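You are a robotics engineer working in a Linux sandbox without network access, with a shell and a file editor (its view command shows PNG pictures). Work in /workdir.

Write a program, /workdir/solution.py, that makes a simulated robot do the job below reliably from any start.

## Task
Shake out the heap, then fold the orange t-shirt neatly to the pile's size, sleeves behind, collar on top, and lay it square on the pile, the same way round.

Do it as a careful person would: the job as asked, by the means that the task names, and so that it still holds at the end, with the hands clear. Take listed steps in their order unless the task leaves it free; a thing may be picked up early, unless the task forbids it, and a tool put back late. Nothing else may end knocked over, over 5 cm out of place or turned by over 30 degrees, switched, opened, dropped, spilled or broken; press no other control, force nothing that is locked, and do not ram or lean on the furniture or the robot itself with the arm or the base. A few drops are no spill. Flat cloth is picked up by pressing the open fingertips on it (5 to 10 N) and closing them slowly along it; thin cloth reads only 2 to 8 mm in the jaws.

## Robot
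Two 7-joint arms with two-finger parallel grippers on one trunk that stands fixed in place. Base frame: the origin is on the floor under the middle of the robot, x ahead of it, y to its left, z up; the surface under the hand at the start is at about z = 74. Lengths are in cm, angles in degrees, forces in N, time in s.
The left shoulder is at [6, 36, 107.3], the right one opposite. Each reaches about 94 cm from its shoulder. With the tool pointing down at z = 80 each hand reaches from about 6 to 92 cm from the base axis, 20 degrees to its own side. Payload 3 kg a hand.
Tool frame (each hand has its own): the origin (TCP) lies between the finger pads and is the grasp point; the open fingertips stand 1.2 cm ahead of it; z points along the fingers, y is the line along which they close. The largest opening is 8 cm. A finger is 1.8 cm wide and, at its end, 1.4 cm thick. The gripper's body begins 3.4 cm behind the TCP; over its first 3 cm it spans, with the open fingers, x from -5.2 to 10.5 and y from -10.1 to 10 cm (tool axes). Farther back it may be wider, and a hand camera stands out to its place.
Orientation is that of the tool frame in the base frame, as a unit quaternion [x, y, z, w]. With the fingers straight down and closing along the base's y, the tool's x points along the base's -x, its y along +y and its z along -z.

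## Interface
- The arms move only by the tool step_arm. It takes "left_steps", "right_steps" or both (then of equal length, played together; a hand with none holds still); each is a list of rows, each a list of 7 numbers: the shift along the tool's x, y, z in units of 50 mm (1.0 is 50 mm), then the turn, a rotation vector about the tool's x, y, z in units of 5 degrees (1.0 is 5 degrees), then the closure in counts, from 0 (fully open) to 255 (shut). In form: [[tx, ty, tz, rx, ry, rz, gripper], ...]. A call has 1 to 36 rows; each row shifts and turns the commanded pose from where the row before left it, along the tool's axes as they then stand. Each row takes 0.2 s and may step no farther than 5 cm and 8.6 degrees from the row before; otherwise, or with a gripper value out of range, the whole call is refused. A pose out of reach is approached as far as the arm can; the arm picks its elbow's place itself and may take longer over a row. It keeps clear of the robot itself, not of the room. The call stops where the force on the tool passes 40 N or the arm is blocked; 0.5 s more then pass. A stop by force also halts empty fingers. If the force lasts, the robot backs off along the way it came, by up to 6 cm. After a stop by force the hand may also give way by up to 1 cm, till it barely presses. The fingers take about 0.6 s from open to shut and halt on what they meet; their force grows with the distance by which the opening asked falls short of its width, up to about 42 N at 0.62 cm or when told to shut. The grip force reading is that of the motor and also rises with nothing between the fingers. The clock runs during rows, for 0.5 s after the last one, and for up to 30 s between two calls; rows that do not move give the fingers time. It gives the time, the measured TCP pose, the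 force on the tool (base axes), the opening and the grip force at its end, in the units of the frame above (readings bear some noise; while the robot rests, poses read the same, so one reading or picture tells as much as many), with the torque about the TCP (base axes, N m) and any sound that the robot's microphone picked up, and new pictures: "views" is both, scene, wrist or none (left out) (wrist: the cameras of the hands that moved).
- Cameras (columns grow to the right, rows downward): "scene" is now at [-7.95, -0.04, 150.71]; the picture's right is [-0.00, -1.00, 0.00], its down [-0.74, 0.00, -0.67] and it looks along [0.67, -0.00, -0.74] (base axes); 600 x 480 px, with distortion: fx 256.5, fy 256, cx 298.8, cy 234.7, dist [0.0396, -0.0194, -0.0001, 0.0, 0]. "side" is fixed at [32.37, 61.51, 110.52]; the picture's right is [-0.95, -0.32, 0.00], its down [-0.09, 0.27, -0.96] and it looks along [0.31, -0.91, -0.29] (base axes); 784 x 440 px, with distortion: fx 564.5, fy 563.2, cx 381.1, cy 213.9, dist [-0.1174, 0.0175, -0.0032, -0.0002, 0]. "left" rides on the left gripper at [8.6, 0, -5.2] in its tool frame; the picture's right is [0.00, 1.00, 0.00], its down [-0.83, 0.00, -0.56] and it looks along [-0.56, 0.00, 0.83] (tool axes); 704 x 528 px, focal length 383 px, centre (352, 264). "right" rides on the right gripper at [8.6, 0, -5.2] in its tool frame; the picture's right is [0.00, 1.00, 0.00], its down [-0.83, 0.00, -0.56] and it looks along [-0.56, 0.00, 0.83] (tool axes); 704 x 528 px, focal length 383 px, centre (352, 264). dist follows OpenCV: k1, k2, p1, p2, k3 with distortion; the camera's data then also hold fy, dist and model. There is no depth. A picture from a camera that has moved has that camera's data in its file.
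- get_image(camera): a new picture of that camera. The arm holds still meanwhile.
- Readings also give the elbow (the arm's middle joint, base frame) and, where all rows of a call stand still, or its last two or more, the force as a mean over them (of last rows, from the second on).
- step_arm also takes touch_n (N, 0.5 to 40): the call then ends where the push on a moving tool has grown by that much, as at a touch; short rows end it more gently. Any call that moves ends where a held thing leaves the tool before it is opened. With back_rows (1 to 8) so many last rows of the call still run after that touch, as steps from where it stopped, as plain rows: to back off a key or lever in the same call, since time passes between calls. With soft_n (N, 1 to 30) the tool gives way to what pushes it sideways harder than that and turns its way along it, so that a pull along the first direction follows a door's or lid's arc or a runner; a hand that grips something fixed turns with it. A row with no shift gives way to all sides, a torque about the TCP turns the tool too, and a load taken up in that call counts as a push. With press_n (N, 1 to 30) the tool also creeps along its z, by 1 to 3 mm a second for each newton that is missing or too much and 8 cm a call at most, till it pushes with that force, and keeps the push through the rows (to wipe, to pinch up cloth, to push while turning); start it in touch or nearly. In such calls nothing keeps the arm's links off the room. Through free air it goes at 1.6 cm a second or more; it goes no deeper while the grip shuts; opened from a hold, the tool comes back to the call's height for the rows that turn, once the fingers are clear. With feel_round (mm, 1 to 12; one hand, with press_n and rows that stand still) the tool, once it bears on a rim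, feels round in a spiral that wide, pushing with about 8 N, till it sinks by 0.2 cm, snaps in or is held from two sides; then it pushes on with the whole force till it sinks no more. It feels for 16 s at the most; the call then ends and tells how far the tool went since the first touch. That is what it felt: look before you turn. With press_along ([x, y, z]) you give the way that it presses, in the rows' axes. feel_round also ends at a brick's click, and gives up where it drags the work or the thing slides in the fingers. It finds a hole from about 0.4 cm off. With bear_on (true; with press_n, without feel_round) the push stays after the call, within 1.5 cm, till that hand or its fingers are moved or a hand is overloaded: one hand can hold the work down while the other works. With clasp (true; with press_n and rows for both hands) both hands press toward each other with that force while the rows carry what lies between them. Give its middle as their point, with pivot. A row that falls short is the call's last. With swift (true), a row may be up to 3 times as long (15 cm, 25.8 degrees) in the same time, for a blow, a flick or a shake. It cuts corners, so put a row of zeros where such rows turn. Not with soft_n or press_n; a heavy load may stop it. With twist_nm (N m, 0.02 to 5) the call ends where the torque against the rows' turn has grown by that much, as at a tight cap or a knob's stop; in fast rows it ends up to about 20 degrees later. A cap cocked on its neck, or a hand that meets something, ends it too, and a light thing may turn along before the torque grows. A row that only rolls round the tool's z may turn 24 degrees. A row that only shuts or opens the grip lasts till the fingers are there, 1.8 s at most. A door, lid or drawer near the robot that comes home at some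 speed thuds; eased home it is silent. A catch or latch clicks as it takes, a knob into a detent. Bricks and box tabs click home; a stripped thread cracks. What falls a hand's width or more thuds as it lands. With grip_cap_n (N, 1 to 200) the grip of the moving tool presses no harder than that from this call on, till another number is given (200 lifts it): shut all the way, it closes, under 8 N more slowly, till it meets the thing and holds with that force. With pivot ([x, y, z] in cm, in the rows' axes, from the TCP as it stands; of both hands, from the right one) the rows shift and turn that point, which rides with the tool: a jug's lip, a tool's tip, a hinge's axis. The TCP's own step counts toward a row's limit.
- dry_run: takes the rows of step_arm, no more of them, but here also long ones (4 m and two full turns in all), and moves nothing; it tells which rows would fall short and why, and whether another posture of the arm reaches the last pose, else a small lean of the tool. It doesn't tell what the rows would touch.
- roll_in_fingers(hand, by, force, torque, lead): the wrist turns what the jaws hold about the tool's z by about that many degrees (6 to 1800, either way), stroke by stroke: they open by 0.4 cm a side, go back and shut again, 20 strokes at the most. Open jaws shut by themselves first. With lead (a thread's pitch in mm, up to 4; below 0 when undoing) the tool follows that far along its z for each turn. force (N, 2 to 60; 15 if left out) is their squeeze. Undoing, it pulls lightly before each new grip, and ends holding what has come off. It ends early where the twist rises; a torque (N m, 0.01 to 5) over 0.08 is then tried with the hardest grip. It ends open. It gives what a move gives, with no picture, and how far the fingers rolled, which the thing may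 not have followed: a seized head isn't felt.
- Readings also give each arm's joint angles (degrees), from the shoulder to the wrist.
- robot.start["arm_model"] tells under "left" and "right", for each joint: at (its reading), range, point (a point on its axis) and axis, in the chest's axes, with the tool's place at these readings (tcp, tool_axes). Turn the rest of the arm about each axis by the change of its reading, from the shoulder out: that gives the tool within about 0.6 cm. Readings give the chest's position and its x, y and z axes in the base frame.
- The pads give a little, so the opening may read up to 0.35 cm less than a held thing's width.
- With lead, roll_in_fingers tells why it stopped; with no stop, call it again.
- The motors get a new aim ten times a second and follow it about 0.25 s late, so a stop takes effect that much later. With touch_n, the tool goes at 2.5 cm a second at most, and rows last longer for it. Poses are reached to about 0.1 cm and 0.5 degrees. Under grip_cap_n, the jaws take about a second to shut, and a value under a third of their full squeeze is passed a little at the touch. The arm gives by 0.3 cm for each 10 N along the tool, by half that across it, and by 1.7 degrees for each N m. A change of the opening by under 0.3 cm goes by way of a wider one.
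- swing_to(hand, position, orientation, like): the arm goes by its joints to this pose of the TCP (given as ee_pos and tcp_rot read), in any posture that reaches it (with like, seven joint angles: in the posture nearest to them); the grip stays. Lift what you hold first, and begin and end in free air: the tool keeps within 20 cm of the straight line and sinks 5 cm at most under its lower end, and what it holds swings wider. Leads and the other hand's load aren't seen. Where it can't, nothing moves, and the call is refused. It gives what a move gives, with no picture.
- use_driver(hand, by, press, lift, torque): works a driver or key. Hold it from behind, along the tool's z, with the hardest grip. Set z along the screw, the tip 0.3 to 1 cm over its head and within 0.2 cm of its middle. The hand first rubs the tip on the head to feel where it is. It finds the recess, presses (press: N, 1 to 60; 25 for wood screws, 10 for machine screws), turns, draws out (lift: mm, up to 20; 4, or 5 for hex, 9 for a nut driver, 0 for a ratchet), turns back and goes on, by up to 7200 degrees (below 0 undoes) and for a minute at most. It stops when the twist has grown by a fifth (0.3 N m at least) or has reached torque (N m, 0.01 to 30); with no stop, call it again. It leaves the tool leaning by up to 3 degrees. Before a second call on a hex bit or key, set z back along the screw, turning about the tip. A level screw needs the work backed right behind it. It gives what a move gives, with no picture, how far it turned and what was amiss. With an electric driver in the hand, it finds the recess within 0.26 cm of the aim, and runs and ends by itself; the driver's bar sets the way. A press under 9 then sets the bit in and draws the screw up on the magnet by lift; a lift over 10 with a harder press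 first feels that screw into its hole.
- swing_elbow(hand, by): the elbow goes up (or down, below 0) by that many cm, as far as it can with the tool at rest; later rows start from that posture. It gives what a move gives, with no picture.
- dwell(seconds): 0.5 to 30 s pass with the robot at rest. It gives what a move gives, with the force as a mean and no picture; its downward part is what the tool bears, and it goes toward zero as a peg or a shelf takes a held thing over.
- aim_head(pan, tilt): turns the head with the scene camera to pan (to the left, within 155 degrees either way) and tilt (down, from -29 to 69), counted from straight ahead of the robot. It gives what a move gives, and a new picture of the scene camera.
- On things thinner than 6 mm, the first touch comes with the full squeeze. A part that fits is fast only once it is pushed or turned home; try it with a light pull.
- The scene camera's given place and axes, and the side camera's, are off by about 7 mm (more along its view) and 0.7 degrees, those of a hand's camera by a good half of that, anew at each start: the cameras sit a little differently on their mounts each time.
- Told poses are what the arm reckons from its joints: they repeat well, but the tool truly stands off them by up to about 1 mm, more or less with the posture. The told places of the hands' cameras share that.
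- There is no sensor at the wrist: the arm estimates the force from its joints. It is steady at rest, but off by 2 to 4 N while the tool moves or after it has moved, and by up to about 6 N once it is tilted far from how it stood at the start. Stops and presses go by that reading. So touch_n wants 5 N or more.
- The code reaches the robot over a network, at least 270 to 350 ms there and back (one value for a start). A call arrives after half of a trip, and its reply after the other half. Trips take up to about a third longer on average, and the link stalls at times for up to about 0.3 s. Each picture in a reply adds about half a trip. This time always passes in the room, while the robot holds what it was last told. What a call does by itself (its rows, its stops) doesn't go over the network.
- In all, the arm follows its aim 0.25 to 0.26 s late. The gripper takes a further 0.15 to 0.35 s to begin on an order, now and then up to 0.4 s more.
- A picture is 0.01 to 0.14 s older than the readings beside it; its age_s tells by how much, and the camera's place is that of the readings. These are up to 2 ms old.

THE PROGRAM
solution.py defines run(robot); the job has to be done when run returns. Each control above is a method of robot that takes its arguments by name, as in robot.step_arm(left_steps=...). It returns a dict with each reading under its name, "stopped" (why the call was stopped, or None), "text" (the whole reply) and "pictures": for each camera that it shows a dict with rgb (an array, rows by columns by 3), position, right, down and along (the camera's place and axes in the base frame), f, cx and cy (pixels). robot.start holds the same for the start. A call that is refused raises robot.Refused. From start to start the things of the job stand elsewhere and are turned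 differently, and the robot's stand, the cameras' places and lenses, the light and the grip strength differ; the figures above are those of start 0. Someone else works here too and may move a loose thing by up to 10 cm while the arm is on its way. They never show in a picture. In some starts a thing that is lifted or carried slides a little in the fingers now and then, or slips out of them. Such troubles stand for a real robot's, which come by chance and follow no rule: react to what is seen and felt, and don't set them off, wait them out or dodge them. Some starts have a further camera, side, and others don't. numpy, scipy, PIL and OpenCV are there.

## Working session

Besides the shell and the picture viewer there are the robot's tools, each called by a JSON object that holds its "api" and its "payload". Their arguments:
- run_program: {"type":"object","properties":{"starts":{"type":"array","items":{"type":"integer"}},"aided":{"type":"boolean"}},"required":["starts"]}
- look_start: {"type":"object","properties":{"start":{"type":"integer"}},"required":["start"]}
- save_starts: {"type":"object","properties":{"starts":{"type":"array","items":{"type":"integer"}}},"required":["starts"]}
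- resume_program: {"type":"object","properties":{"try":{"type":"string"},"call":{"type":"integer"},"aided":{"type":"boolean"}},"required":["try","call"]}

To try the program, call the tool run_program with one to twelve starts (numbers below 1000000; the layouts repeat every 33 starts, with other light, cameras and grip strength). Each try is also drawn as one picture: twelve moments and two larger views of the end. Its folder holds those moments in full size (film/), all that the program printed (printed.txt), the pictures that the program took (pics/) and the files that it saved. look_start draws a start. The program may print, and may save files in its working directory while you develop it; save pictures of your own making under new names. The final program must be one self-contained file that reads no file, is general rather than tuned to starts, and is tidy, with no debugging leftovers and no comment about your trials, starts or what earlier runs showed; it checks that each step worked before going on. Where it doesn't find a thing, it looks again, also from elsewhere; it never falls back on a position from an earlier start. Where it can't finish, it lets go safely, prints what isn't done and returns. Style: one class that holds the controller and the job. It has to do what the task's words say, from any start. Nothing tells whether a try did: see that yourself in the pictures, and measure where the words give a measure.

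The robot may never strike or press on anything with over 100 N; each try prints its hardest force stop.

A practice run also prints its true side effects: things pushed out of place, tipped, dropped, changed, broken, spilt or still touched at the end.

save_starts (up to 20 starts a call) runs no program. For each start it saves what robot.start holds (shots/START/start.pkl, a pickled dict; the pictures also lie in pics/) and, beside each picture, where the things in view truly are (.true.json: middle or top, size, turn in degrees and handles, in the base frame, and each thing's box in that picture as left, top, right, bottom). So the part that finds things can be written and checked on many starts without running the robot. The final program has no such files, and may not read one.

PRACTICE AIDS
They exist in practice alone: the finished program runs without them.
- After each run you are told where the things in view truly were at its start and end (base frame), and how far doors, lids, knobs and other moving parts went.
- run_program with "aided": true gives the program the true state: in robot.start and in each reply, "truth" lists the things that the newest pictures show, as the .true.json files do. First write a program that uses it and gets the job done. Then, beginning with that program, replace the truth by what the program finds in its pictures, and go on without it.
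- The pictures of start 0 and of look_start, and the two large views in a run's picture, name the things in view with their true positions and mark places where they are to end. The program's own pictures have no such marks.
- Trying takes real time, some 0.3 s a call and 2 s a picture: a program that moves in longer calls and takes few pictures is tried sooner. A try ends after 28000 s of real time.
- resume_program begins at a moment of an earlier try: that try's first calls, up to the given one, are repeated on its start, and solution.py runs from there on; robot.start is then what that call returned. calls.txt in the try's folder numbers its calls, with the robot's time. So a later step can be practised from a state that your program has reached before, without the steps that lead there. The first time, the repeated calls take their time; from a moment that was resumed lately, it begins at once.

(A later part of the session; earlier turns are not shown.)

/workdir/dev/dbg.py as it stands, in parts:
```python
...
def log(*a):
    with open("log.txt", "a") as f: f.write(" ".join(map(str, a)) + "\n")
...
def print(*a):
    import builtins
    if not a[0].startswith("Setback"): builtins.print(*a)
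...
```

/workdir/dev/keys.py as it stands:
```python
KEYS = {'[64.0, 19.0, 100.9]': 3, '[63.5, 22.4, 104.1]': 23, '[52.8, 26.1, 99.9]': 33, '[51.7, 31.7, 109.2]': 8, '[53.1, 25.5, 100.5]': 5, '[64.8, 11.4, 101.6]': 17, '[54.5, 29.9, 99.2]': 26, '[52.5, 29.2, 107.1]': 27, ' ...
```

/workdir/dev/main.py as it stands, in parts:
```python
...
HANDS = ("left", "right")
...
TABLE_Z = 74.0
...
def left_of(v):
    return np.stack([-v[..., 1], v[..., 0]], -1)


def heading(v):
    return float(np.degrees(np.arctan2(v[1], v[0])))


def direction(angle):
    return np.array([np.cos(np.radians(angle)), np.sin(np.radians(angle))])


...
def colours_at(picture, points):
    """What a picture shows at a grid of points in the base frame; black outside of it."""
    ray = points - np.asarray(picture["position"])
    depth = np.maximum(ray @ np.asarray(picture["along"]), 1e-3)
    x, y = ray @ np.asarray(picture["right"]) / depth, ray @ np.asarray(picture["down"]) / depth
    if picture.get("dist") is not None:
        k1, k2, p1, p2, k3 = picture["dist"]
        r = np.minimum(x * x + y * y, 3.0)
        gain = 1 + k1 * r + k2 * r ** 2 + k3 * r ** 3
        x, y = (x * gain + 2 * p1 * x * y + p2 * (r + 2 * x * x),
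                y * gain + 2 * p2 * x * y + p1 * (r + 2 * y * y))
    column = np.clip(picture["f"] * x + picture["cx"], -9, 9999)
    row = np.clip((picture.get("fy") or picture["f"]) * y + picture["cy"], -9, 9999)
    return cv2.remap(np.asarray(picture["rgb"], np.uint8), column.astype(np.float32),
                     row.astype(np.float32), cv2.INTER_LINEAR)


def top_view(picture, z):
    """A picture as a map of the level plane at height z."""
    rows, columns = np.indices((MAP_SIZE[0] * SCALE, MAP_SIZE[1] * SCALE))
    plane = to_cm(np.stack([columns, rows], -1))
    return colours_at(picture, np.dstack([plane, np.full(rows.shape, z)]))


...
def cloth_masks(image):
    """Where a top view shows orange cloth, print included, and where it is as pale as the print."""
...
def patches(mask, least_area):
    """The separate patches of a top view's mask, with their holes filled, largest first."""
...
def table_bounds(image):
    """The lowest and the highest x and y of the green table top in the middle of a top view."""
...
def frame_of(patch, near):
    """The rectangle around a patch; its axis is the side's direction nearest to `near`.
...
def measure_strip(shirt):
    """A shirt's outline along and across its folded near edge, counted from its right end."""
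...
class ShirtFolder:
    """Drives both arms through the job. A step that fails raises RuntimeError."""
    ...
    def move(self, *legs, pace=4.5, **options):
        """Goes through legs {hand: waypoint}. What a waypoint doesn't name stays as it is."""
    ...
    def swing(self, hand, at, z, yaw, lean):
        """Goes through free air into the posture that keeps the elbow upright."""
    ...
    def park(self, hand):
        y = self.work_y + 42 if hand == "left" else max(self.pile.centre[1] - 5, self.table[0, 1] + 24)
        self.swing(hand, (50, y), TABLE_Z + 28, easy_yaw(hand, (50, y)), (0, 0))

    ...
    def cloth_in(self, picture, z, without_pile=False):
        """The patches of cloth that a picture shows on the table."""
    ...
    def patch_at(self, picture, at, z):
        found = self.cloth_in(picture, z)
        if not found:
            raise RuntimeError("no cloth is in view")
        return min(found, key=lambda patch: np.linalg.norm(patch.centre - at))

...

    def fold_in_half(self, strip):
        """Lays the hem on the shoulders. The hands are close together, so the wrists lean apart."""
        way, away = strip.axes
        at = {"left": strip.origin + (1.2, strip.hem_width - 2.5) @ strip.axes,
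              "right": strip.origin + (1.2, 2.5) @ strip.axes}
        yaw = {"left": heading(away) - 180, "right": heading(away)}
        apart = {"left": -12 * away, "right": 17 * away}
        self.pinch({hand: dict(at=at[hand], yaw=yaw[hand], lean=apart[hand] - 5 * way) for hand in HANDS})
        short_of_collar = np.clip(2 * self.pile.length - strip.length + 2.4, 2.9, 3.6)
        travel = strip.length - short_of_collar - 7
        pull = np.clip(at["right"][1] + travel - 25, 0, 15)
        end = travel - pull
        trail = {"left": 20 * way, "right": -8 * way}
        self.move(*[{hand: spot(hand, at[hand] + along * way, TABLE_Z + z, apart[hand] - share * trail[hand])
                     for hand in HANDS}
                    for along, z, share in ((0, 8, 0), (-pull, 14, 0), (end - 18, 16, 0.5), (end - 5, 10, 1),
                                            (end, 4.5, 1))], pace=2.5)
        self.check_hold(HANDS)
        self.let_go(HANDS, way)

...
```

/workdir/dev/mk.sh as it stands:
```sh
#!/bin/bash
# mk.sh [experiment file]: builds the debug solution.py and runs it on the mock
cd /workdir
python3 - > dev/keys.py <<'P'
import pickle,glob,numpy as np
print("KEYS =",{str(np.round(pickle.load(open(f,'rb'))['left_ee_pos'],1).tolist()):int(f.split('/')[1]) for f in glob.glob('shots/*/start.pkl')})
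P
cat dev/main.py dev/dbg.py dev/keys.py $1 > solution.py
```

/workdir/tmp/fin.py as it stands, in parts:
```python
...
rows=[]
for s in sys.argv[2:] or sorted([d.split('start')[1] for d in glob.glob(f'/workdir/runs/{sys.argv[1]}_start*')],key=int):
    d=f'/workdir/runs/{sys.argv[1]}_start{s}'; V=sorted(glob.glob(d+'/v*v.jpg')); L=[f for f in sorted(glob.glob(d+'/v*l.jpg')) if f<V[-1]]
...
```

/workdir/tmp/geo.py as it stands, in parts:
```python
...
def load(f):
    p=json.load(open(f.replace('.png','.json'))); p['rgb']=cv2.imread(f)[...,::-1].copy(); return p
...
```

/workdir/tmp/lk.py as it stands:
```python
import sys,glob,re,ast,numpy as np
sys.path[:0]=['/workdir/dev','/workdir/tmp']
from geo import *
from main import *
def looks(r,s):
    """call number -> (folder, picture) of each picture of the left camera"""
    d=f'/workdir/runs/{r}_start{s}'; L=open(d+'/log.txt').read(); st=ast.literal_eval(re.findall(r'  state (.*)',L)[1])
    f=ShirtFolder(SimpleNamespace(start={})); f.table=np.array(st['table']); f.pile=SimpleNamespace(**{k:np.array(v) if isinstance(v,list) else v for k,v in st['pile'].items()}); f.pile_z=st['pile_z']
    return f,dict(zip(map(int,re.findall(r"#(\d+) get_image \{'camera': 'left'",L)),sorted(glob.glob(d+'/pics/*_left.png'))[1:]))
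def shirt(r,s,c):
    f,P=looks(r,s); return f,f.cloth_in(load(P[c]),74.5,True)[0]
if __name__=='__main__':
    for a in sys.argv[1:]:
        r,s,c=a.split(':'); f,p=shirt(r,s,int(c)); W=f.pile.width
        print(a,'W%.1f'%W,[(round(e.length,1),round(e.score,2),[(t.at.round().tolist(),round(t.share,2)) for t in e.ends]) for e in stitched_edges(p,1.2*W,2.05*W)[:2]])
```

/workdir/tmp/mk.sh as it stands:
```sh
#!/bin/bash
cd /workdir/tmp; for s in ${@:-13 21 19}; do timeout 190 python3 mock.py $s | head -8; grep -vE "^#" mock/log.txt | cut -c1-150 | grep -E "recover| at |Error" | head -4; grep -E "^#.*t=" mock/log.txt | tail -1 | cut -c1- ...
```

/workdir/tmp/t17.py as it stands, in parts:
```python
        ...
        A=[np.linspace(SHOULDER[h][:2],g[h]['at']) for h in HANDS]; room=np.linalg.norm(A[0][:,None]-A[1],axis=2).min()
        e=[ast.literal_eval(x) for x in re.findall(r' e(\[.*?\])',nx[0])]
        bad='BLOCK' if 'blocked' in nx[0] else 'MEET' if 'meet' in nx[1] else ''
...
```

```bash
cd /workdir/tmp; cat geo.py | head -30; ls ../runs/035_start120 ../runs/035_start120/pics; cat > cfin.py <<'P'
import sys,glob,re,numpy as np,cv2
sys.path[:0]=['/workdir/dev','/workdir/tmp']
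from geo import *
from main import *
tiles=[]
for d in sorted(glob.glob(f'/workdir/runs/{sys.argv[1]}_start*'),key=lambda d:int(d.split('start')[1])):
    P=sorted(glob.glob(d+'/pics/*_right.png')); bare,fin=load(P[-2]),load(P[-1]); 
    def near(p,z):
        im=top_view(p,z); q=min(patches(cloth_masks(im)[0],100),key=lambda q:np.linalg.norm(q.centre-np.array(p['position'][:2]))); return im,q
    bare=load(P[3]); _,b=near(bare,77.6); im,f=near(fin,80.6)
    B=max((frame_of(b,n) for n in (0,90,180,270)),key=lambda F:(F.length>=F.width,F.notch)); F=frame_of(f,heading(B.axis))
    ax=np.array([B.axis,left_of(B.axis)]); lo,hi=np.percentile((f.outline-B.centre)@ax.T,[0,100],axis=0)
    print(d.split('/')[-1],len(P),'pile %.1f x %.1f'%(B.length,B.width),'shirt %.1f x %.1f'%(F.length,F.width),'off',((F.centre-B.centre)@ax.T).round(1),'rot %.1f'%(heading(F.axis)-heading(B.axis)),'fill %.2f'%F.fill,'edges',np.r_[-lo-(B.length/2,B.width/2),hi-(B.length/2,B.width/2)].round(1))
    S=14;n=460
    g=(np.indices((n,n)).transpose(1,2,0)-n/2)/S; pts=B.centre-g@ax
    t=colours_at(fin,np.dstack([pts,np.full((n,n),80.6)])).copy()
    cv2.rectangle(t,(int(n/2-B.width/2*S),int(n/2-B.length/2*S)),(int(n/2+B.width/2*S),int(n/2+B.length/2*S)),(0,0,255),1)
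    cv2.putText(t,d.split('start')[1],(5,22),0,.8,(255,255,255),2); tiles.append(t)
while len(tiles)%4: tiles.append(tiles[0]*0)
cv2.imwrite('m.png',np.vstack([np.hstack(tiles[i:i+4]) for i in range(0,len(tiles),4)])[...,::-1])
P
python3 cfin.py 035; grep -n -i "blocked" ../runs/035_start120/calls.txt | cut -c1-300; head -5 ../runs/035_start120/calls.txt | cut -c1-300
```

```text
import numpy as np,cv2,json,pickle
def project(p,P):
    P=np.asarray(P,float)-np.asarray(p['position'])
    z=P@np.asarray(p['along']); x=P@np.asarray(p['right'])/z; y=P@np.asarray(p['down'])/z
    if 'dist' in p:
        k1,k2,p1,p2,k3=p['dist']; r=np.minimum(x*x+y*y,3); s=1+k1*r+k2*r*r+k3*r**3
        x,y=x*s+2*p1*x*y+p2*(r+2*x*x),y*s+p1*(r+2*y*y)+2*p2*x*y
    u=np.stack([p['f']*x+p['cx'],p.get('fy',p['f'])*y+p['cy']],-1)
    u[z<=0]=-1e4
    return u
def top(p,z=74,x=(20,110),y=(-80,80),s=6):
    X,Y=np.meshgrid(x[1]-np.arange(int((x[1]-x[0])*s))/s,y[1]-np.arange(int((y[1]-y[0])*s))/s,indexing='ij')
    u=project(p,np.stack([X,Y,0*X+z],-1)).astype(np.float32)
    return cv2.remap(p['rgb'],u[...,0],u[...,1],cv2.INTER_CUBIC)
def load(f):
    p=json.load(open(f.replace('.png','.json'))); p['rgb']=cv2.imread(f)[...,::-1].copy(); return p
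def save(f,im): cv2.imwrite(f,im[...,::-1] if im.ndim==3 else im)
def look_pic(r,s,c):
    import glob
    vs=[int(f.split('/')[-1][1:4]) for f in sorted(glob.glob(f'/workdir/runs/{r}_start{s}/v*l.jpg'))]
    L=sorted(glob.glob(f'/workdir/runs/{r}_start{s}/pics/*_left.png'))
    return load(L[len(L)-len(vs)+vs.index(int(c))])
../runs/035_start120:
calls.txt
film
film.png
pics
printed.txt
solution.py

../runs/035_start120/pics:
000_left.json
000_left.png
000_right.json
000_right.png
000_scene.json
000_scene.png
000_side.json
000_side.png
001_scene.json
001_scene.png
005_right.json
005_right.png
007_right.json
007_right.png
015_right.json
015_right.png
019_left.json
019_left.png
022_left.json
022_left.png
024_left.json
024_left.png
040_left.json
040_left.png
061_left.json
061_left.png
081_left.json
081_left.png
111_left.json
111_left.png
126_left.json
126_left.png
141_left.json
141_left.png
154_left.json
154_left.png
164_left.json
164_left.png
174_left.json
174_left.png
184_left.json
184_left.png
193_left.json
193_left.png
209_left.json
209_left.png
226_left.json
226_left.png
252_left.json
252_left.png
277_left.json
277_left.png
290_left.json
290_left.png
302_left.json
302_left.png
314_left.json
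314_left.png
318_right.json
318_right.png
345_right.json
345_right.png
035_start112 6 pile 22.8 x 19.7 shirt 23.7 x 19.6 off [-0.1 -0. ] rot 1.6 fill 0.91 edges [ 0.4  0.3  0.5 -0.2]
035_start113 6 pile 22.4 x 19.4 shirt 23.4 x 19.2 off [ 0.9 -0. ] rot -1.1 fill 0.92 edges [-0.4 -0.   1.4  0.1]
035_start114 6 pile 22.2 x 18.6 shirt 23.8 x 18.5 off [ 0.1 -0.5] rot 2.0 fill 0.92 edges [ 0.7  0.3  1.2 -0.6]
035_start115 6 pile 22.8 x 19.0 shirt 24.1 x 19.5 off [ 0.2 -0.4] rot -1.2 fill 0.91 edges [ 0.4  0.9  0.9 -0.1]
035_start116 6 pile 22.0 x 18.3 shirt 23.2 x 19.1 off [0.3 0.2] rot -3.0 fill 0.89 edges [0.1 0.  0.7 1. ]
035_start117 6 pile 22.5 x 18.8 shirt 23.4 x 19.0 off [ 0.  -0.1] rot -2.0 fill 0.93 edges [0.4 0.1 0.6 0.4]
035_start118 7 pile 22.6 x 19.2 shirt 23.3 x 19.3 off [-0.2 -0.2] rot -4.0 fill 0.92 edges [0.6 0.1 0.4 0.3]
035_start119 6 pile 22.6 x 19.0 shirt 23.0 x 18.5 off [-0.6 -0.1] rot -1.3 fill 0.94 edges [ 0.8 -0.1 -0.2 -0.2]
035_start120 6 pile 22.0 x 18.9 shirt 23.3 x 19.7 off [0.2 0.2] rot -3.1 fill 0.89 edges [0.5 0.1 1.3 0.7]
035_start121 6 pile 22.6 x 19.3 shirt 23.1 x 19.4 off [-0.2  0.1] rot -4.5 fill 0.92 edges [ 0.7 -0.1  0.5  1. ]
035_start122 6 pile 22.2 x 18.5 shirt 23.1 x 18.2 off [-0.5 -0. ] rot -1.7 fill 0.91 edges [1.  0.  0.2 0.2]
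035_start123 6 pile 22.1 x 18.3 shirt 22.9 x 17.4 off [ 0.3 -0. ] rot 2.1 fill 0.93 edges [ 0.2 -0.1  0.9 -0.4]
1 0.2 s get_image
2 3.1 s swing_to
3 6.2 s swing_to
4 6.5 s get_image
5 9.2 s swing_to
```

View /workdir/tmp/m.png

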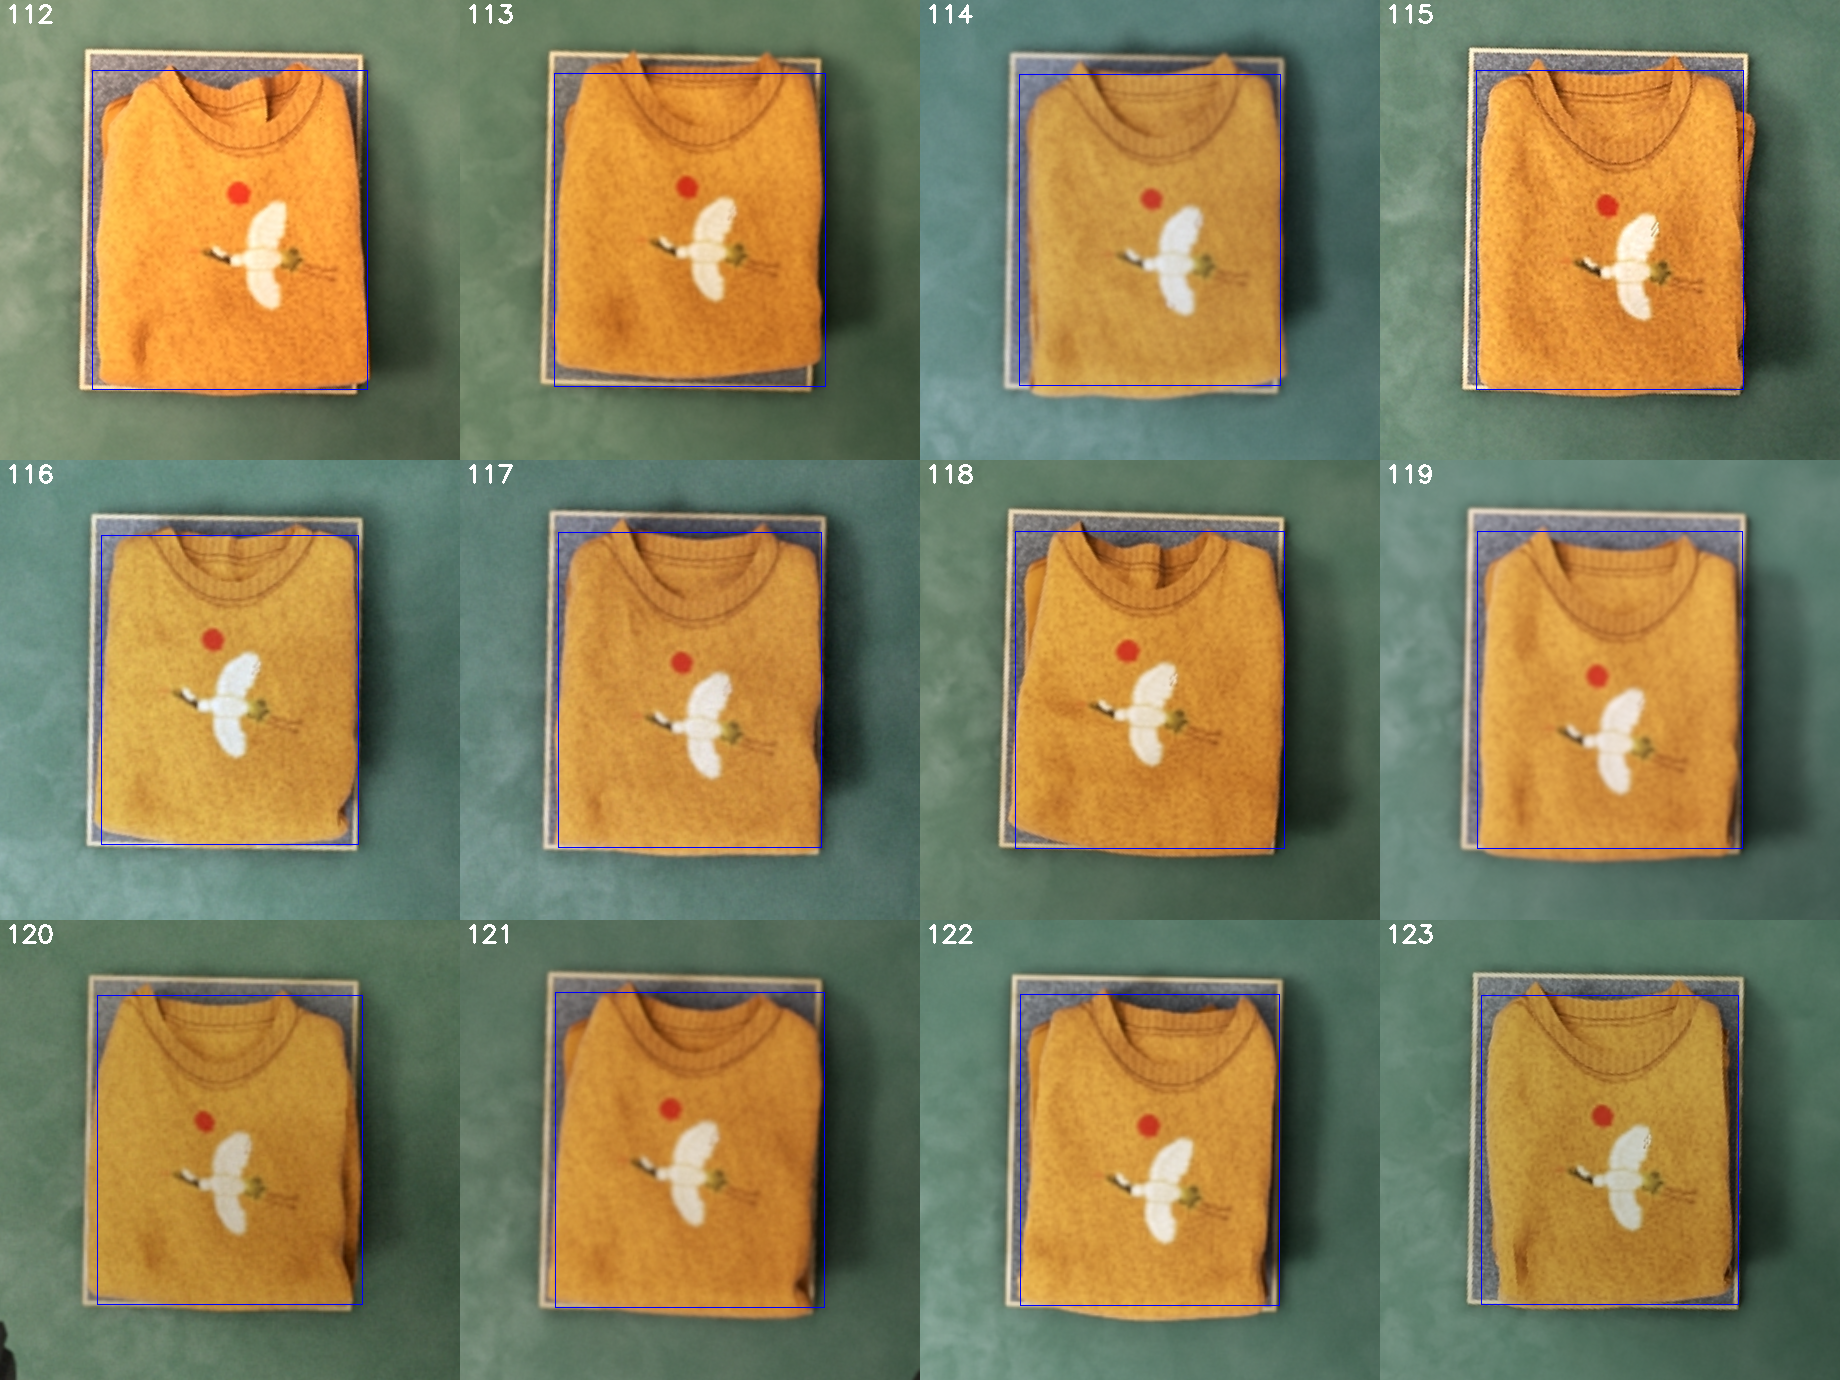

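```bash
cd /workdir; sed -n 138,186p runs/035_start120/calls.txt | paste - - - -; cat runs/035_start120/printed.txt; ls runs/035_start120/film; python3 - <<'P'
import json
t=json.load(open('/workdir/shots/21/pics/000_scene.true.json')) if __import__('os').path.exists('/workdir/shots/21/pics/000_scene.true.json') else None
print(t)
P
ls shots/21 shots/21/pics; grep -l "forearm" runs/*/log.txt
```

```text
138 408.7 s get_image	139 412.1 s step_arm	140 413.6 s step_arm	141 417.2 s step_arm
142 418.7 s step_arm	143 423.2 s step_arm	144 425.6 s swing_to	145 427.4 s step_arm
146 429.4 s swing_to	147 429.7 s get_image	148 431.2 s step_arm	149 434.8 s step_arm
150 435.9 s step_arm	151 440.5 s step_arm	152 442.2 s swing_to	153 444.1 s step_arm
154 445.9 s swing_to	155 446.3 s get_image	156 450.0 s step_arm	157 452.9 s step_arm
158 460.3 s step_arm	159 462.0 s step_arm	160 464.5 s step_arm	161 467.9 s step_arm
162 470.1 s step_arm	163 471.2 s step_arm	164 474.1 s step_arm	165 479.4 s step_arm
166 484.8 s step_arm	167 487.2 s swing_to	168 488.8 s step_arm	169 491.6 s swing_to
170 492.0 s get_image	171 495.9 s step_arm	172 498.9 s step_arm	173 507.3 s step_arm
174 508.9 s step_arm	175 511.1 s step_arm	176 514.7 s step_arm	177 517.2 s step_arm
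178 518.2 s step_arm	179 521.3 s step_arm	180 526.1 s step_arm	181 530.5 s step_arm
182 532.3 s swing_to	183 533.9 s step_arm	184 536.7 s swing_to	185 537.0 s get_image
186 540.9 s step_arm			
Setback: stopped in row 1 (right hand): the arm was blocked (forearm on something outside); the commanded pose is now the measured one
Setback: stopped in row 1 (right hand): the arm was blocked (forearm on something outside); the commanded pose is now the measured one
Setback: stopped in row 1 (right hand): the arm was blocked (forearm on something outside); the commanded pose is now the measured one
Setback: a fold came out uneven
00_0s.png
01_32s.png
02_59s.png
03_109s.png
04_139s.png
05_208s.png
06_264s.png
07_380s.png
08_470s.png
09_654s.png
10_769s.png
11_881s.png
{'time_s': 0.0, 'things': [{'name': 'orange painting t-shirt', 'centre': [61.0, 9.7, 76.2], 'corners': [[50.1, 7.1, 75.5], [62.1, 0.3, 75.6], [71.3, 13.7, 75.0], [54.5, 20.8, 74.5]], 'top_z': 80.5, 'own_corners': [[56.1, 7.0, 74.3], [61.3, 10.3, 74.2], [64.7, 3.8, 74.1], [55.6, 20.8, 74.1]], 'lies_open': 0.22, 'neck': [65.2, 13.6, 74.2], 'box': [241, 207, 309, 259]}, {'name': 'folded orange t-shirt', 'centre': [61.3, -17.8, 78.1], 'size': [18.9, 22.9, 2.1], 'yaw': -111.0, 'tilt': 0, 'foot_top_z': [77.1, 79.2], 'box': [330, 201, 399, 259]}, {'name': 'folded orange t-shirt', 'centre': [62.2, -17.4, 76.0], 'size': [18.9, 22.9, 2.1], 'yaw': -114.0, 'tilt': 0, 'foot_top_z': [74.8, 77.2], 'box': [327, 215, 380, 262]}, {'name': 'shirt pile board', 'centre': [61.9, -17.5, 74.5], 'size': [22.0, 27.0, 1.0], 'yaw': -112.0, 'tilt': 0, 'foot_top_z': [74.0, 75.0], 'box': [315, 198, 405, 276]}]}
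shots/21:
pics
start.pkl

shots/21/pics:
000_left.json
000_left.png
000_left.true.json
000_right.json
000_right.png
000_right.true.json
000_scene.json
000_scene.png
000_scene.true.json
000_side.json
000_side.png
000_side.true.json
runs/010_start21/log.txt
runs/010_start6/log.txt
runs/013_start0/log.txt
runs/013_start21/log.txt
runs/013_start4/log.txt
runs/013_start6/log.txt
runs/018_start3/log.txt
runs/027_start21/log.txt
runs/029_start6/log.txt
runs/034_start6/log.txt
```

View /workdir/runs/035_start120/film.png

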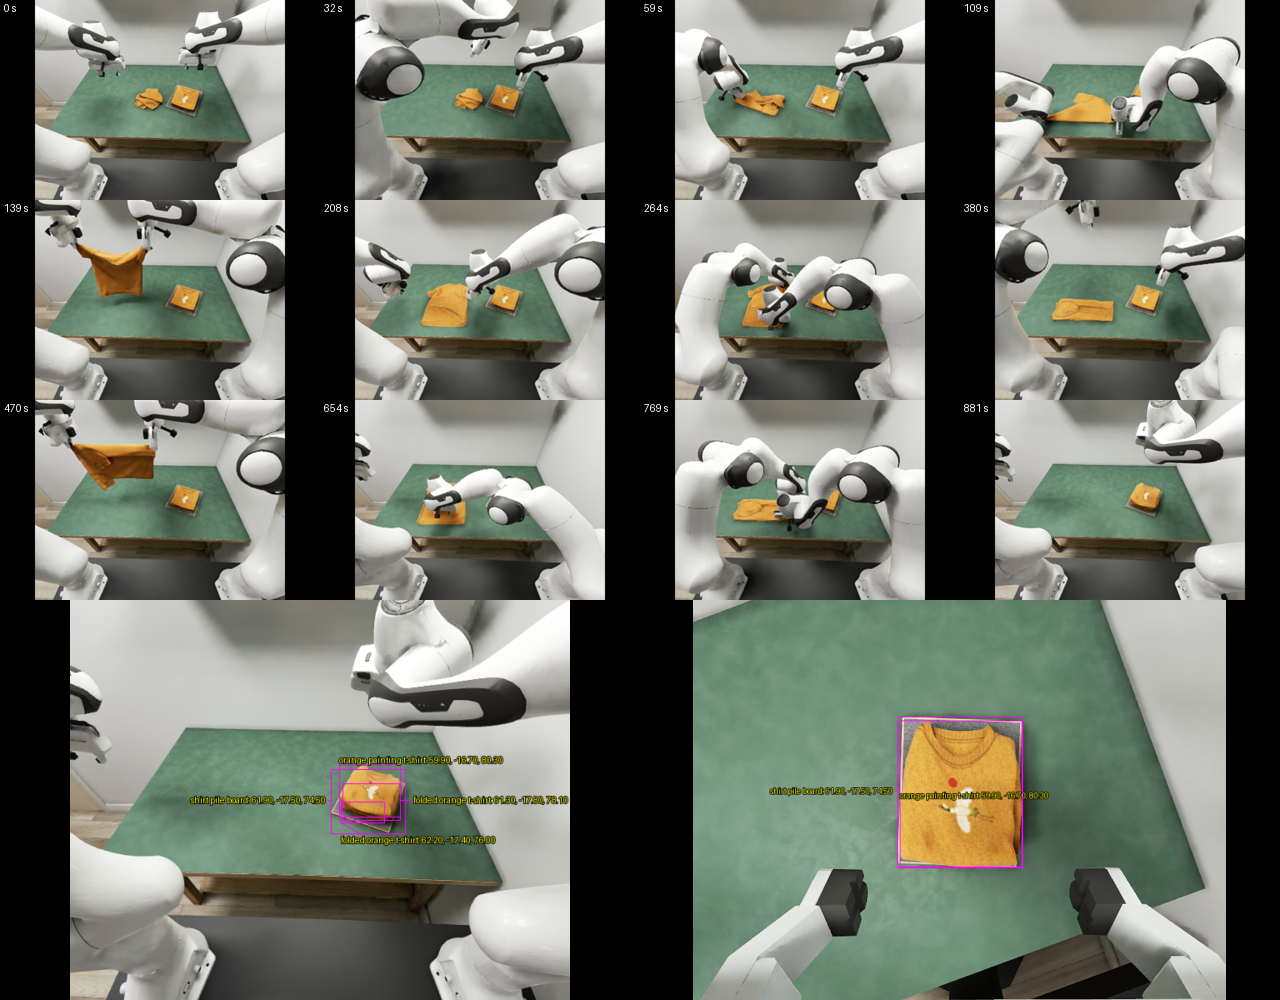

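```bash
cd /workdir; for f in runs/027_start21 runs/029_start6 runs/034_start6; do grep -B4 -A3 "forearm" $f/log.txt | cut -c1-260 | head -12; echo; done; sed -n 112,138p runs/035_start120/calls.txt | paste - - - -; cd tmp; cat > t19.py <<'P'
from lk import *
for d in sorted(glob.glob('/workdir/runs/03[0-4]_start*')):
    L=open(d+'/log.txt').read().split('\n')
    st=[l for l in L if l.startswith('  state')]
    if not st: continue
    tb=ast.literal_eval(st[0][8:])['table']
    for i,l in enumerate(L):
        if '> pinch' in l and 'fold_in_half' in '\n'.join(L[i+1:i+12]).split('> pinch')[0]:
            g=ast.literal_eval(l[l.index('['):l.rindex('] {')+1])[0]
            pre=[x for x in L[:i] if '| r ' in x][-1]
            E=[ast.literal_eval(re.findall(r' e(\[.*?\])',x)[-1]) for x in [pre]+[y for y in L[i+1:i+9] if '| r ' in y]]
            t=[float(re.search(r't=([\d.]+)',x)[1]) for x in [[y for y in L[:i] if 't=' in y][-1],L[i+1]]]
            print(d.split('/')[-1],'wall',tb[0][1],'grip',np.round(g['right']['at']),'dt %.1f'%(t[1]-t[0]),E[0],E[1],min(E[1:],key=lambda e:e[1]))
P
python3 t19.py
```

```text
#119 [1377s t=357.9] shake_out | l [58.1, 42.3, 126.1] F[-2, -2, 1] g0.31/26 e[11, 40, 139] | r [58.0, 11.4, 126.1] F[0, 3, 0] g0.34/32 e[21, -25, 134] STOP row 3 (right hand): the force on the tool changed by as much as was a
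#120 [1381s t=359.0] shake_out | l [58.0, 41.7, 126.3] F[-2, 0, 0] g0.31/26 e[11, 40, 139] | r [58.0, 12.1, 126.3] F[0, 2, -1] g0.34/32 e[21, -25, 134] 
#121 [1398s t=362.1] shake | l [58.0, 41.7, 126.3] F[-2, -1, 0] g0.31/26 e[11, 40, 139] | r [58.1, 12.0, 126.3] F[1, 2, -1] g0.34/32 e[21, -25, 134] 
#122 [1424s t=366.6] lay_down | l [74.8, 41.6, 76.8] F[-2, 1, 1] g0.31/26 e[35, 28, 119] | r [74.7, 12.3, 76.7] F[0, 2, 1] g0.34/32 e[34, -20, 110] 
#123 [1446s t=370.7] let_go | l [78.0, 41.6, 76.8] F[-2, 0, 1] g2.03/0 e[37, 30, 117] | r [78.6, 12.7, 85.3] F[1, 3, -1] g2.03/0 e[32, -17, 105] STOP row 11 (right hand): the arm was blocked (forearm on something outsid
  > recover ['stopped in row 11 (right hand): the arm was blocked (forearm on something outside); the commanded pose is now the measured one'] {}
    at ['spread', 'shake_by_hem', 'shake_out', 'lay_down', 'let_go', 'move'] | ['right hand out of reach, approached as far as the arm can: row 11 (row 11: joint 2 at its end (1 is at the shoulder); short by 0.8 cm and 5.0 degrees)']
#124 [1468s t=375.8] let_go | r [66.0, 12.7, 98.0] F[1, 0, 0] g2.03/0 e[30, -21, 123] 
#125 [1479s t=379.8] let_go | l [66.0, 41.6, 97.9] F[0, 1, -1] g2.03/0 e[23, 30, 135] 

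right_gripper_force: 0.2
right_joint angles: [-27.3, 31.5, 32.3, 128.0, -41.0, 12.6, -79.8]
right_elbow: [28.0, -42.4, 130.59]
right joints allow a turn about the tool's z of: [270.0, -150.0]
the right forearm leant on something, up to 20 N
chest position: [-0.01, 0.0, 107.3]
chest axes: [[1.0, 0.0, 0.0], [0.0, 1.0, 0.0], [0.0, 0.0, 1.0]]
head pan, tilt: [8.7, 43.8]

#31 get_image {'camera': 'left'}
      truth {'top_z': 80.1, 'own_corners': [[38.1, 6.3, 74.2], [46.6, 2.7, 74.2], [55.6, 6.8, 74.1], [52.0, 14.2, 74.1]], 'lies_open': 0.32, 'neck': [60.6, 15.7, 74.3]}
  = area 450 hem False None
  > pinch [{'left': {'at': [36.95, 8.65], 'yaw': 8.39, 'lean': [-7.91, -1.17]}, 'right': {'at': [64.4, 12.7], 'yaw': 188.39, 'lean': [7.91, 1.17]}}] {}
#32 [176s t=71.7] touch | l [57.0, 13.1, 117.9] F[-1, 0, 2] g8.02/0 e[17, 27, 137] | r [50.0, -27.7, 101.8] F[-1, -1, 0] g2.05/0 e[8, -43, 139] STOP row 1 (right hand): the arm was blocked (forearm on something outside
    NOTE the right forearm leant on something, up to 26 N
  > recover ['stopped in row 1 (right hand): the arm was blocked (forearm on something outside); the commanded pose is now the measured one'] {}
    at ['spread', 'shake_out', 'pinch', 'touch', 'move'] | []
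#33 [179s t=75.1] let_go | r [50.0, -27.5, 102.7] F[-1, -1, 0] g2.05/0 e[8, -42, 139] STOP row 9 (right hand): the arm was blocked (forearm on something outside
    NOTE the right forearm leant on something, up to 46 N
    NOTE hardest press of base, trunk or arm so far: 46 N
#34 [183s t=79.7] let_go | l [67.0, 13.1, 125.0] F[1, 1, 1] g1.98/0 e[23, 28, 134] 

112 340.8 s step_arm	113 342.4 s step_arm	114 345.0 s step_arm	115 350.9 s step_arm
116 356.4 s step_arm	117 358.7 s swing_to	118 360.3 s step_arm	119 364.5 s swing_to
120 364.8 s get_image	121 368.0 s step_arm	122 369.6 s step_arm	123 373.4 s step_arm
124 374.9 s step_arm	125 379.5 s step_arm	126 381.9 s swing_to	127 383.6 s step_arm
128 385.6 s swing_to	129 385.9 s get_image	130 389.2 s step_arm	131 390.8 s step_arm
132 394.6 s step_arm	133 396.2 s step_arm	134 400.8 s step_arm	135 403.9 s swing_to
136 405.8 s step_arm	137 408.4 s swing_to	138 408.7 s get_image	
031_start39 wall -54.0 grip [45.  2.] dt 6.4 [7, -36, 140] [24, -22, 131] [24, -22, 131]
031_start42 wall -53.29 grip [41. -3.] dt 4.7 [6, -36, 140] [23, -25, 133] [6, -36, 140]
031_start43 wall -59.57 grip [42. -3.] dt 4.6 [6, -36, 140] [24, -26, 132] [6, -36, 140]
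031_start47 wall -58.71 grip [43.  2.] dt 5.0 [6, -36, 140] [23, -23, 132] [6, -36, 140]
031_start51 wall -69.71 grip [ 42. -13.] dt 4.7 [6, -36, 140] [25, -34, 134] [6, -36, 140]
031_start53 wall -57.63 grip [42. -9.] dt 4.7 [6, -36, 140] [24, -29, 133] [24, -29, 133]
031_start55 wall -58.42 grip [42. -7.] dt 5.5 [6, -36, 140] [24, -28, 133] [6, -36, 140]
031_start56 wall -63.43 grip [ 43. -11.] dt 4.8 [6, -36, 140] [25, -31, 134] [6, -36, 140]
031_start58 wall -63.43 grip [ 43. -10.] dt 4.7 [6, -36, 140] [25, -30, 134] [6, -36, 140]
031_start60 wall -61.14 grip [42. -4.] dt 5.0 [6, -36, 140] [24, -26, 133] [6, -36, 140]
032_start59 wall -59.0 grip [42. -7.] dt 4.9 [6, -36, 140] [24, -28, 133] [6, -36, 140]
032_start61 wall -60.29 grip [ 42. -11.] dt 5.4 [6, -36, 140] [24, -31, 134] [6, -36, 140]
032_start62 wall -71.86 grip [ 44. -14.] dt 4.7 [8, -36, 140] [25, -34, 134] [8, -36, 140]
032_start63 wall -62.14 grip [42. -9.] dt 4.9 [6, -36, 140] [25, -31, 134] [6, -36, 140]
032_start64 wall -59.57 grip [43.  1.] dt 4.7 [6, -36, 140] [24, -23, 131] [6, -36, 140]
032_start65 wall -59.43 grip [42. -3.] dt 6.0 [6, -36, 140] [24, -26, 133] [6, -36, 140]
032_start70 wall -53.14 grip [43.  1.] dt 4.9 [6, -36, 140] [24, -23, 132] [6, -36, 140]
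032_start80 wall -57.85 grip [43.  2.] dt 4.7 [7, -36, 140] [23, -22, 131] [7, -36, 140]
032_start81 wall -64.14 grip [43. -3.] dt 4.9 [6, -36, 140] [24, -26, 132] [6, -36, 140]
032_start82 wall -61.86 grip [42. -7.] dt 4.7 [6, -36, 140] [24, -29, 133] [6, -36, 140]
032_start83 wall -75.87 grip [ 42. -15.] dt 5.5 [6, -36, 140] [25, -35, 134] [27, -36, 132]
032_start85 wall -90.0 grip [ 42. -14.] dt 5.7 [13, -41, 139] [26, -38, 133] [13, -41, 139]
033_start100 wall -63.57 grip [ 42. -13.] dt 5.4 [6, -36, 140] [25, -33, 134] [6, -36, 140]
033_start101 wall -64.88 grip [42. -1.] dt 4.8 [6, -36, 140] [24, -24, 132] [6, -36, 140]
033_start102 wall -64.08 grip [43. -3.] dt 5.4 [6, -36, 140] [24, -26, 133] [6, -36, 140]
033_start104 wall -65.0 grip [43. -6.] dt 5.7 [6, -36, 140] [25, -28, 133] [6, -36, 140]
033_start105 wall -54.55 grip [46.  2.] dt 5.5 [7, -36, 140] [24, -22, 130] [7, -36, 140]
033_start106 wall -83.28 grip [ 45. -14.] dt 4.9 [9, -37, 140] [26, -34, 133] [9, -37, 140]
033_start107 wall -52.86 grip [42. -2.] dt 4.7 [6, -36, 140] [23, -25, 132] [6, -36, 140]
033_start108 wall -54.29 grip [42. -2.] dt 4.9 [6, -36, 140] [24, -25, 133] [6, -36, 140]
033_start109 wall -57.57 grip [42. -3.] dt 4.7 [6, -36, 140] [24, -26, 133] [6, -36, 140]
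033_start110 wall -63.57 grip [42. -2.] dt 4.8 [6, -36, 140] [24, -25, 132] [6, -36, 140]
033_start111 wall -54.83 grip [42.  3.] dt 5.0 [7, -36, 140] [23, -22, 131] [7, -36, 140]
033_start99 wall -61.0 grip [43. -6.] dt 5.3 [6, -36, 140] [24, -28, 133] [6, -36, 140]
034_start0 wall -61.54 grip [42. -6.] dt 4.8 [6, -36, 140] [24, -28, 133] [6, -36, 140]
034_start0 wall -61.54 grip [42. -6.] dt 4.8 [6, -36, 140] [24, -28, 133] [6, -36, 140]
034_start1 wall -64.14 grip [ 43. -14.] dt 4.8 [6, -36, 140] [25, -33, 134] [6, -36, 140]
034_start11 wall -63.98 grip [42. -2.] dt 4.8 [6, -36, 140] [24, -25, 132] [6, -36, 140]
034_start2 wall -64.29 grip [43. -1.] dt 5.2 [6, -36, 140] [24, -25, 132] [6, -36, 140]
034_start3 wall -62.49 grip [42. -3.] dt 5.4 [6, -36, 140] [24, -26, 132] [6, -36, 140]
034_start4 wall -55.0 grip [42.  1.] dt 4.8 [6, -36, 140] [24, -23, 132] [24, -23, 132]
034_start5 wall -64.99 grip [43. -7.] dt 4.8 [6, -36, 140] [24, -28, 133] [6, -36, 140]
034_start5 wall -64.99 grip [43. -7.] dt 4.9 [6, -36, 140] [25, -28, 133] [6, -36, 140]
034_start6 wall -55.86 grip [46.  2.] dt 6.0 [7, -36, 140] [24, -22, 131] [24, -22, 131]
034_start7 wall -82.29 grip [ 45. -14.] dt 4.7 [9, -37, 140] [26, -34, 133] [9, -37, 140]
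034_start7 wall -82.29 grip [ 45. -15.] dt 5.4 [9, -37, 140] [26, -35, 133] [9, -37, 140]
034_start8 wall -55.29 grip [42. -2.] dt 5.3 [6, -36, 140] [24, -25, 132] [6, -36, 140]
034_start9 wall -56.29 grip [42. -1.] dt 5.4 [6, -36, 140] [24, -25, 132] [6, -36, 140]
```

```bash
cd /workdir/tmp; cat > t20.py <<'P'
from lk import *
d='/workdir/runs/035_start120/pics/'
f=ShirtFolder(SimpleNamespace(start={})); f.table=table_bounds(top_view(load(d+'001_scene.png'),74)); print(f.table)
f.pile_z=79.1
p=f.patch_at(load(d+'015_right.png'),np.array([61,-18]),77.6); f.pile=frame_of(p,-20); print(f.pile,f.work_y)
for n in (141,154,164,174,184,302):
    s=measure_strip(f.cloth_in(load(d+f'{n}_left.png'),74.5,True)[0]); print(n,s.origin.round(2),heading(s.axes[0]),s.length,s.hem_width)
P
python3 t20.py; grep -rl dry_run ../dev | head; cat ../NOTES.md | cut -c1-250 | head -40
```

```text
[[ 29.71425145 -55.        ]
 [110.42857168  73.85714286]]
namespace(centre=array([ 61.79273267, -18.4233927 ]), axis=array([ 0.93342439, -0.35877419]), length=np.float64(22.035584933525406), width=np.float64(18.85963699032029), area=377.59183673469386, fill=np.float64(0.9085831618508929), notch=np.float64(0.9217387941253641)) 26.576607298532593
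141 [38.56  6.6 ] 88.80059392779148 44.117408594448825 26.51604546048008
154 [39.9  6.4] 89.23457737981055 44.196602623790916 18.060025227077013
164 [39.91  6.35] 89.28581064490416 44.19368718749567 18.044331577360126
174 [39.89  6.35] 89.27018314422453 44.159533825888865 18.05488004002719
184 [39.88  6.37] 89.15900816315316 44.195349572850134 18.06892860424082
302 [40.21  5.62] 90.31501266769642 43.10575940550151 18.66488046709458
```

```bash
cd /workdir; cat > dev/x8.py <<'P'
def experiment(robot, no):
    global LIMIT; LIMIT = 3000
    f = ShirtFolder(robot)
    f.table = np.array([[29.7,-55],[110,73.9]]); f.pile = SimpleNamespace(centre=np.array([61.8,-18.4]),width=18.9,length=22.5,axis=np.array([1.,0])); f.near_x=40; f.pile_z=79.1
    cases = {19:[(7.6,13.0,12,17,89),(7.6,13.0,14,19,89),(7.6,12.0,14,19,89),(7.6,12.0,16,21,89),(10,11.0,16,21,89),(10,11.0,18,23,89)],
             7:[(2,13.0,12,17,89),(2,12.0,12,17,89),(2,11.0,12,17,89),(2,11,14,19,89),(7.6,13.0,12,17,83),(7.6,13.0,12,17,97)]}.get(no)
    for k,(y,sep,l,r,hd) in enumerate(cases):
        f.park("right"); f.swing("left", np.array([57,21.6])-4.2*direction(90), TABLE_Z+44, -90, 34*direction(90))
        way=direction(hd); away=-left_of(way)
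        at={"right":np.array([42.4,y]),"left":np.array([42.4,y])+sep*away}
        yaw = {"left": heading(away) - 180, "right": heading(away)}
        apart = {"left": -l * away, "right": r * away}
        grips={hand: dict(at=at[hand], yaw=yaw[hand], lean=apart[hand] - 5 * way) for hand in HANDS}
        log("CASE",y,sep,l,r,hd)
        step=robot.step_arm
        def spy(**kw):
            d=robot.r.dry_run(**{a:b for a,b in kw.items() if a.endswith("_steps")}); log("DRY",d["text"][:600].replace("\n"," / "), list(d) if k==0 else "")
            return step(**kw)
        robot.step_arm=spy
        try:
            f.move({hand: dict(grip, z=TABLE_Z + 11.5, opening=4) for hand, grip in grips.items()},{hand: dict(z=TABLE_Z + 4.5) for hand in grips})
        except RuntimeError as e: log("ERR",e)
        del robot.step_arm
        f.move({"left":dict(by=(5,10,12)),"right":dict(by=(0,-10,12))})
P
bash dev/mk.sh dev/x8.py; python3 - <<'P'
import json
for s in (7,19):
    print([(t['name'][:10],t['centre']) for t in json.load(open(f'/workdir/shots/{s}/pics/000_scene.true.json'))['things']])
P
```

```text
[('orange pai', [70.6, -18.7, 76.2]), ('folded ora', [68.0, -48.9, 78.1]), ('folded ora', [68.6, -48.4, 76.0]), ('shirt pile', [68.3, -48.2, 74.5])]
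[('orange pai', [66.4, -24.4, 76.2]), ('folded ora', [62.6, -62.7, 78.1]), ('folded ora', [63.7, -61.6, 76.0]), ('shirt pile', [63.1, -62.2, 74.5])]
```

{"api": "run_program", "payload": {"starts": [7,19], "aided": true}}

```text
start 7: the program ran to its end; ended at 81 s after 30 calls; force stops 0; side effects: none; picture: runs/036_start7/film.png
truly, at the start (base frame, cm): orange painting t-shirt middle [70.6, -18.7, 76.2], its own corners (two of the hem, then the upper outer ends) [[65.4, -20.7, 74.3], [71.0, -18.2, 74.2], [73.5, -25.1, 74.1], [67.0, -7.0, 74.2]], the middle of its top edge [75.4, -15.5, 74.2], 22% lying open; folded orange t-shirt middle [68.0, -48.9, 78.1], turned -61.0 degrees; folded orange t-shirt middle [68.6, -48.4, 76.0], turned -63.0 degrees; shirt pile board middle [68.3, -48.2, 74.5], turned -62.0 degrees
truly, at the end (base frame, cm): orange painting t-shirt middle [70.6, -18.7, 76.2], its own corners (two of the hem, then the upper outer ends) [[65.4, -20.7, 74.3], [71.0, -18.2, 74.2], [73.5, -25.1, 74.1], [67.0, -7.0, 74.2]], the middle of its top edge [75.4, -15.5, 74.2], 22% lying open

start 19: the program ran to its end; ended at 82 s after 30 calls; force stops 0; side effects: none; picture: runs/036_start19/film.png
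truly, at the start (base frame, cm): orange painting t-shirt middle [66.4, -24.4, 76.2], its own corners (two of the hem, then the upper outer ends) [[61.3, -26.6, 74.3], [66.8, -23.8, 74.2], [69.5, -30.7, 74.1], [62.2, -12.8, 74.2]], the middle of its top edge [71.0, -21.0, 74.2], 22% lying open; folded orange t-shirt middle [62.6, -62.7, 78.1], turned -81.0 degrees; folded orange t-shirt middle [63.7, -61.6, 76.0], turned -84.0 degrees; shirt pile board middle [63.1, -62.2, 74.5], turned -82.0 degrees
truly, at the end (base frame, cm): orange painting t-shirt middle [66.4, -24.4, 76.2], its own corners (two of the hem, then the upper outer ends) [[61.3, -26.6, 74.3], [66.8, -23.8, 74.2], [69.5, -30.7, 74.1], [62.2, -12.8, 74.2]], the middle of its top edge [71.0, -21.0, 74.2], 22% lying open
```

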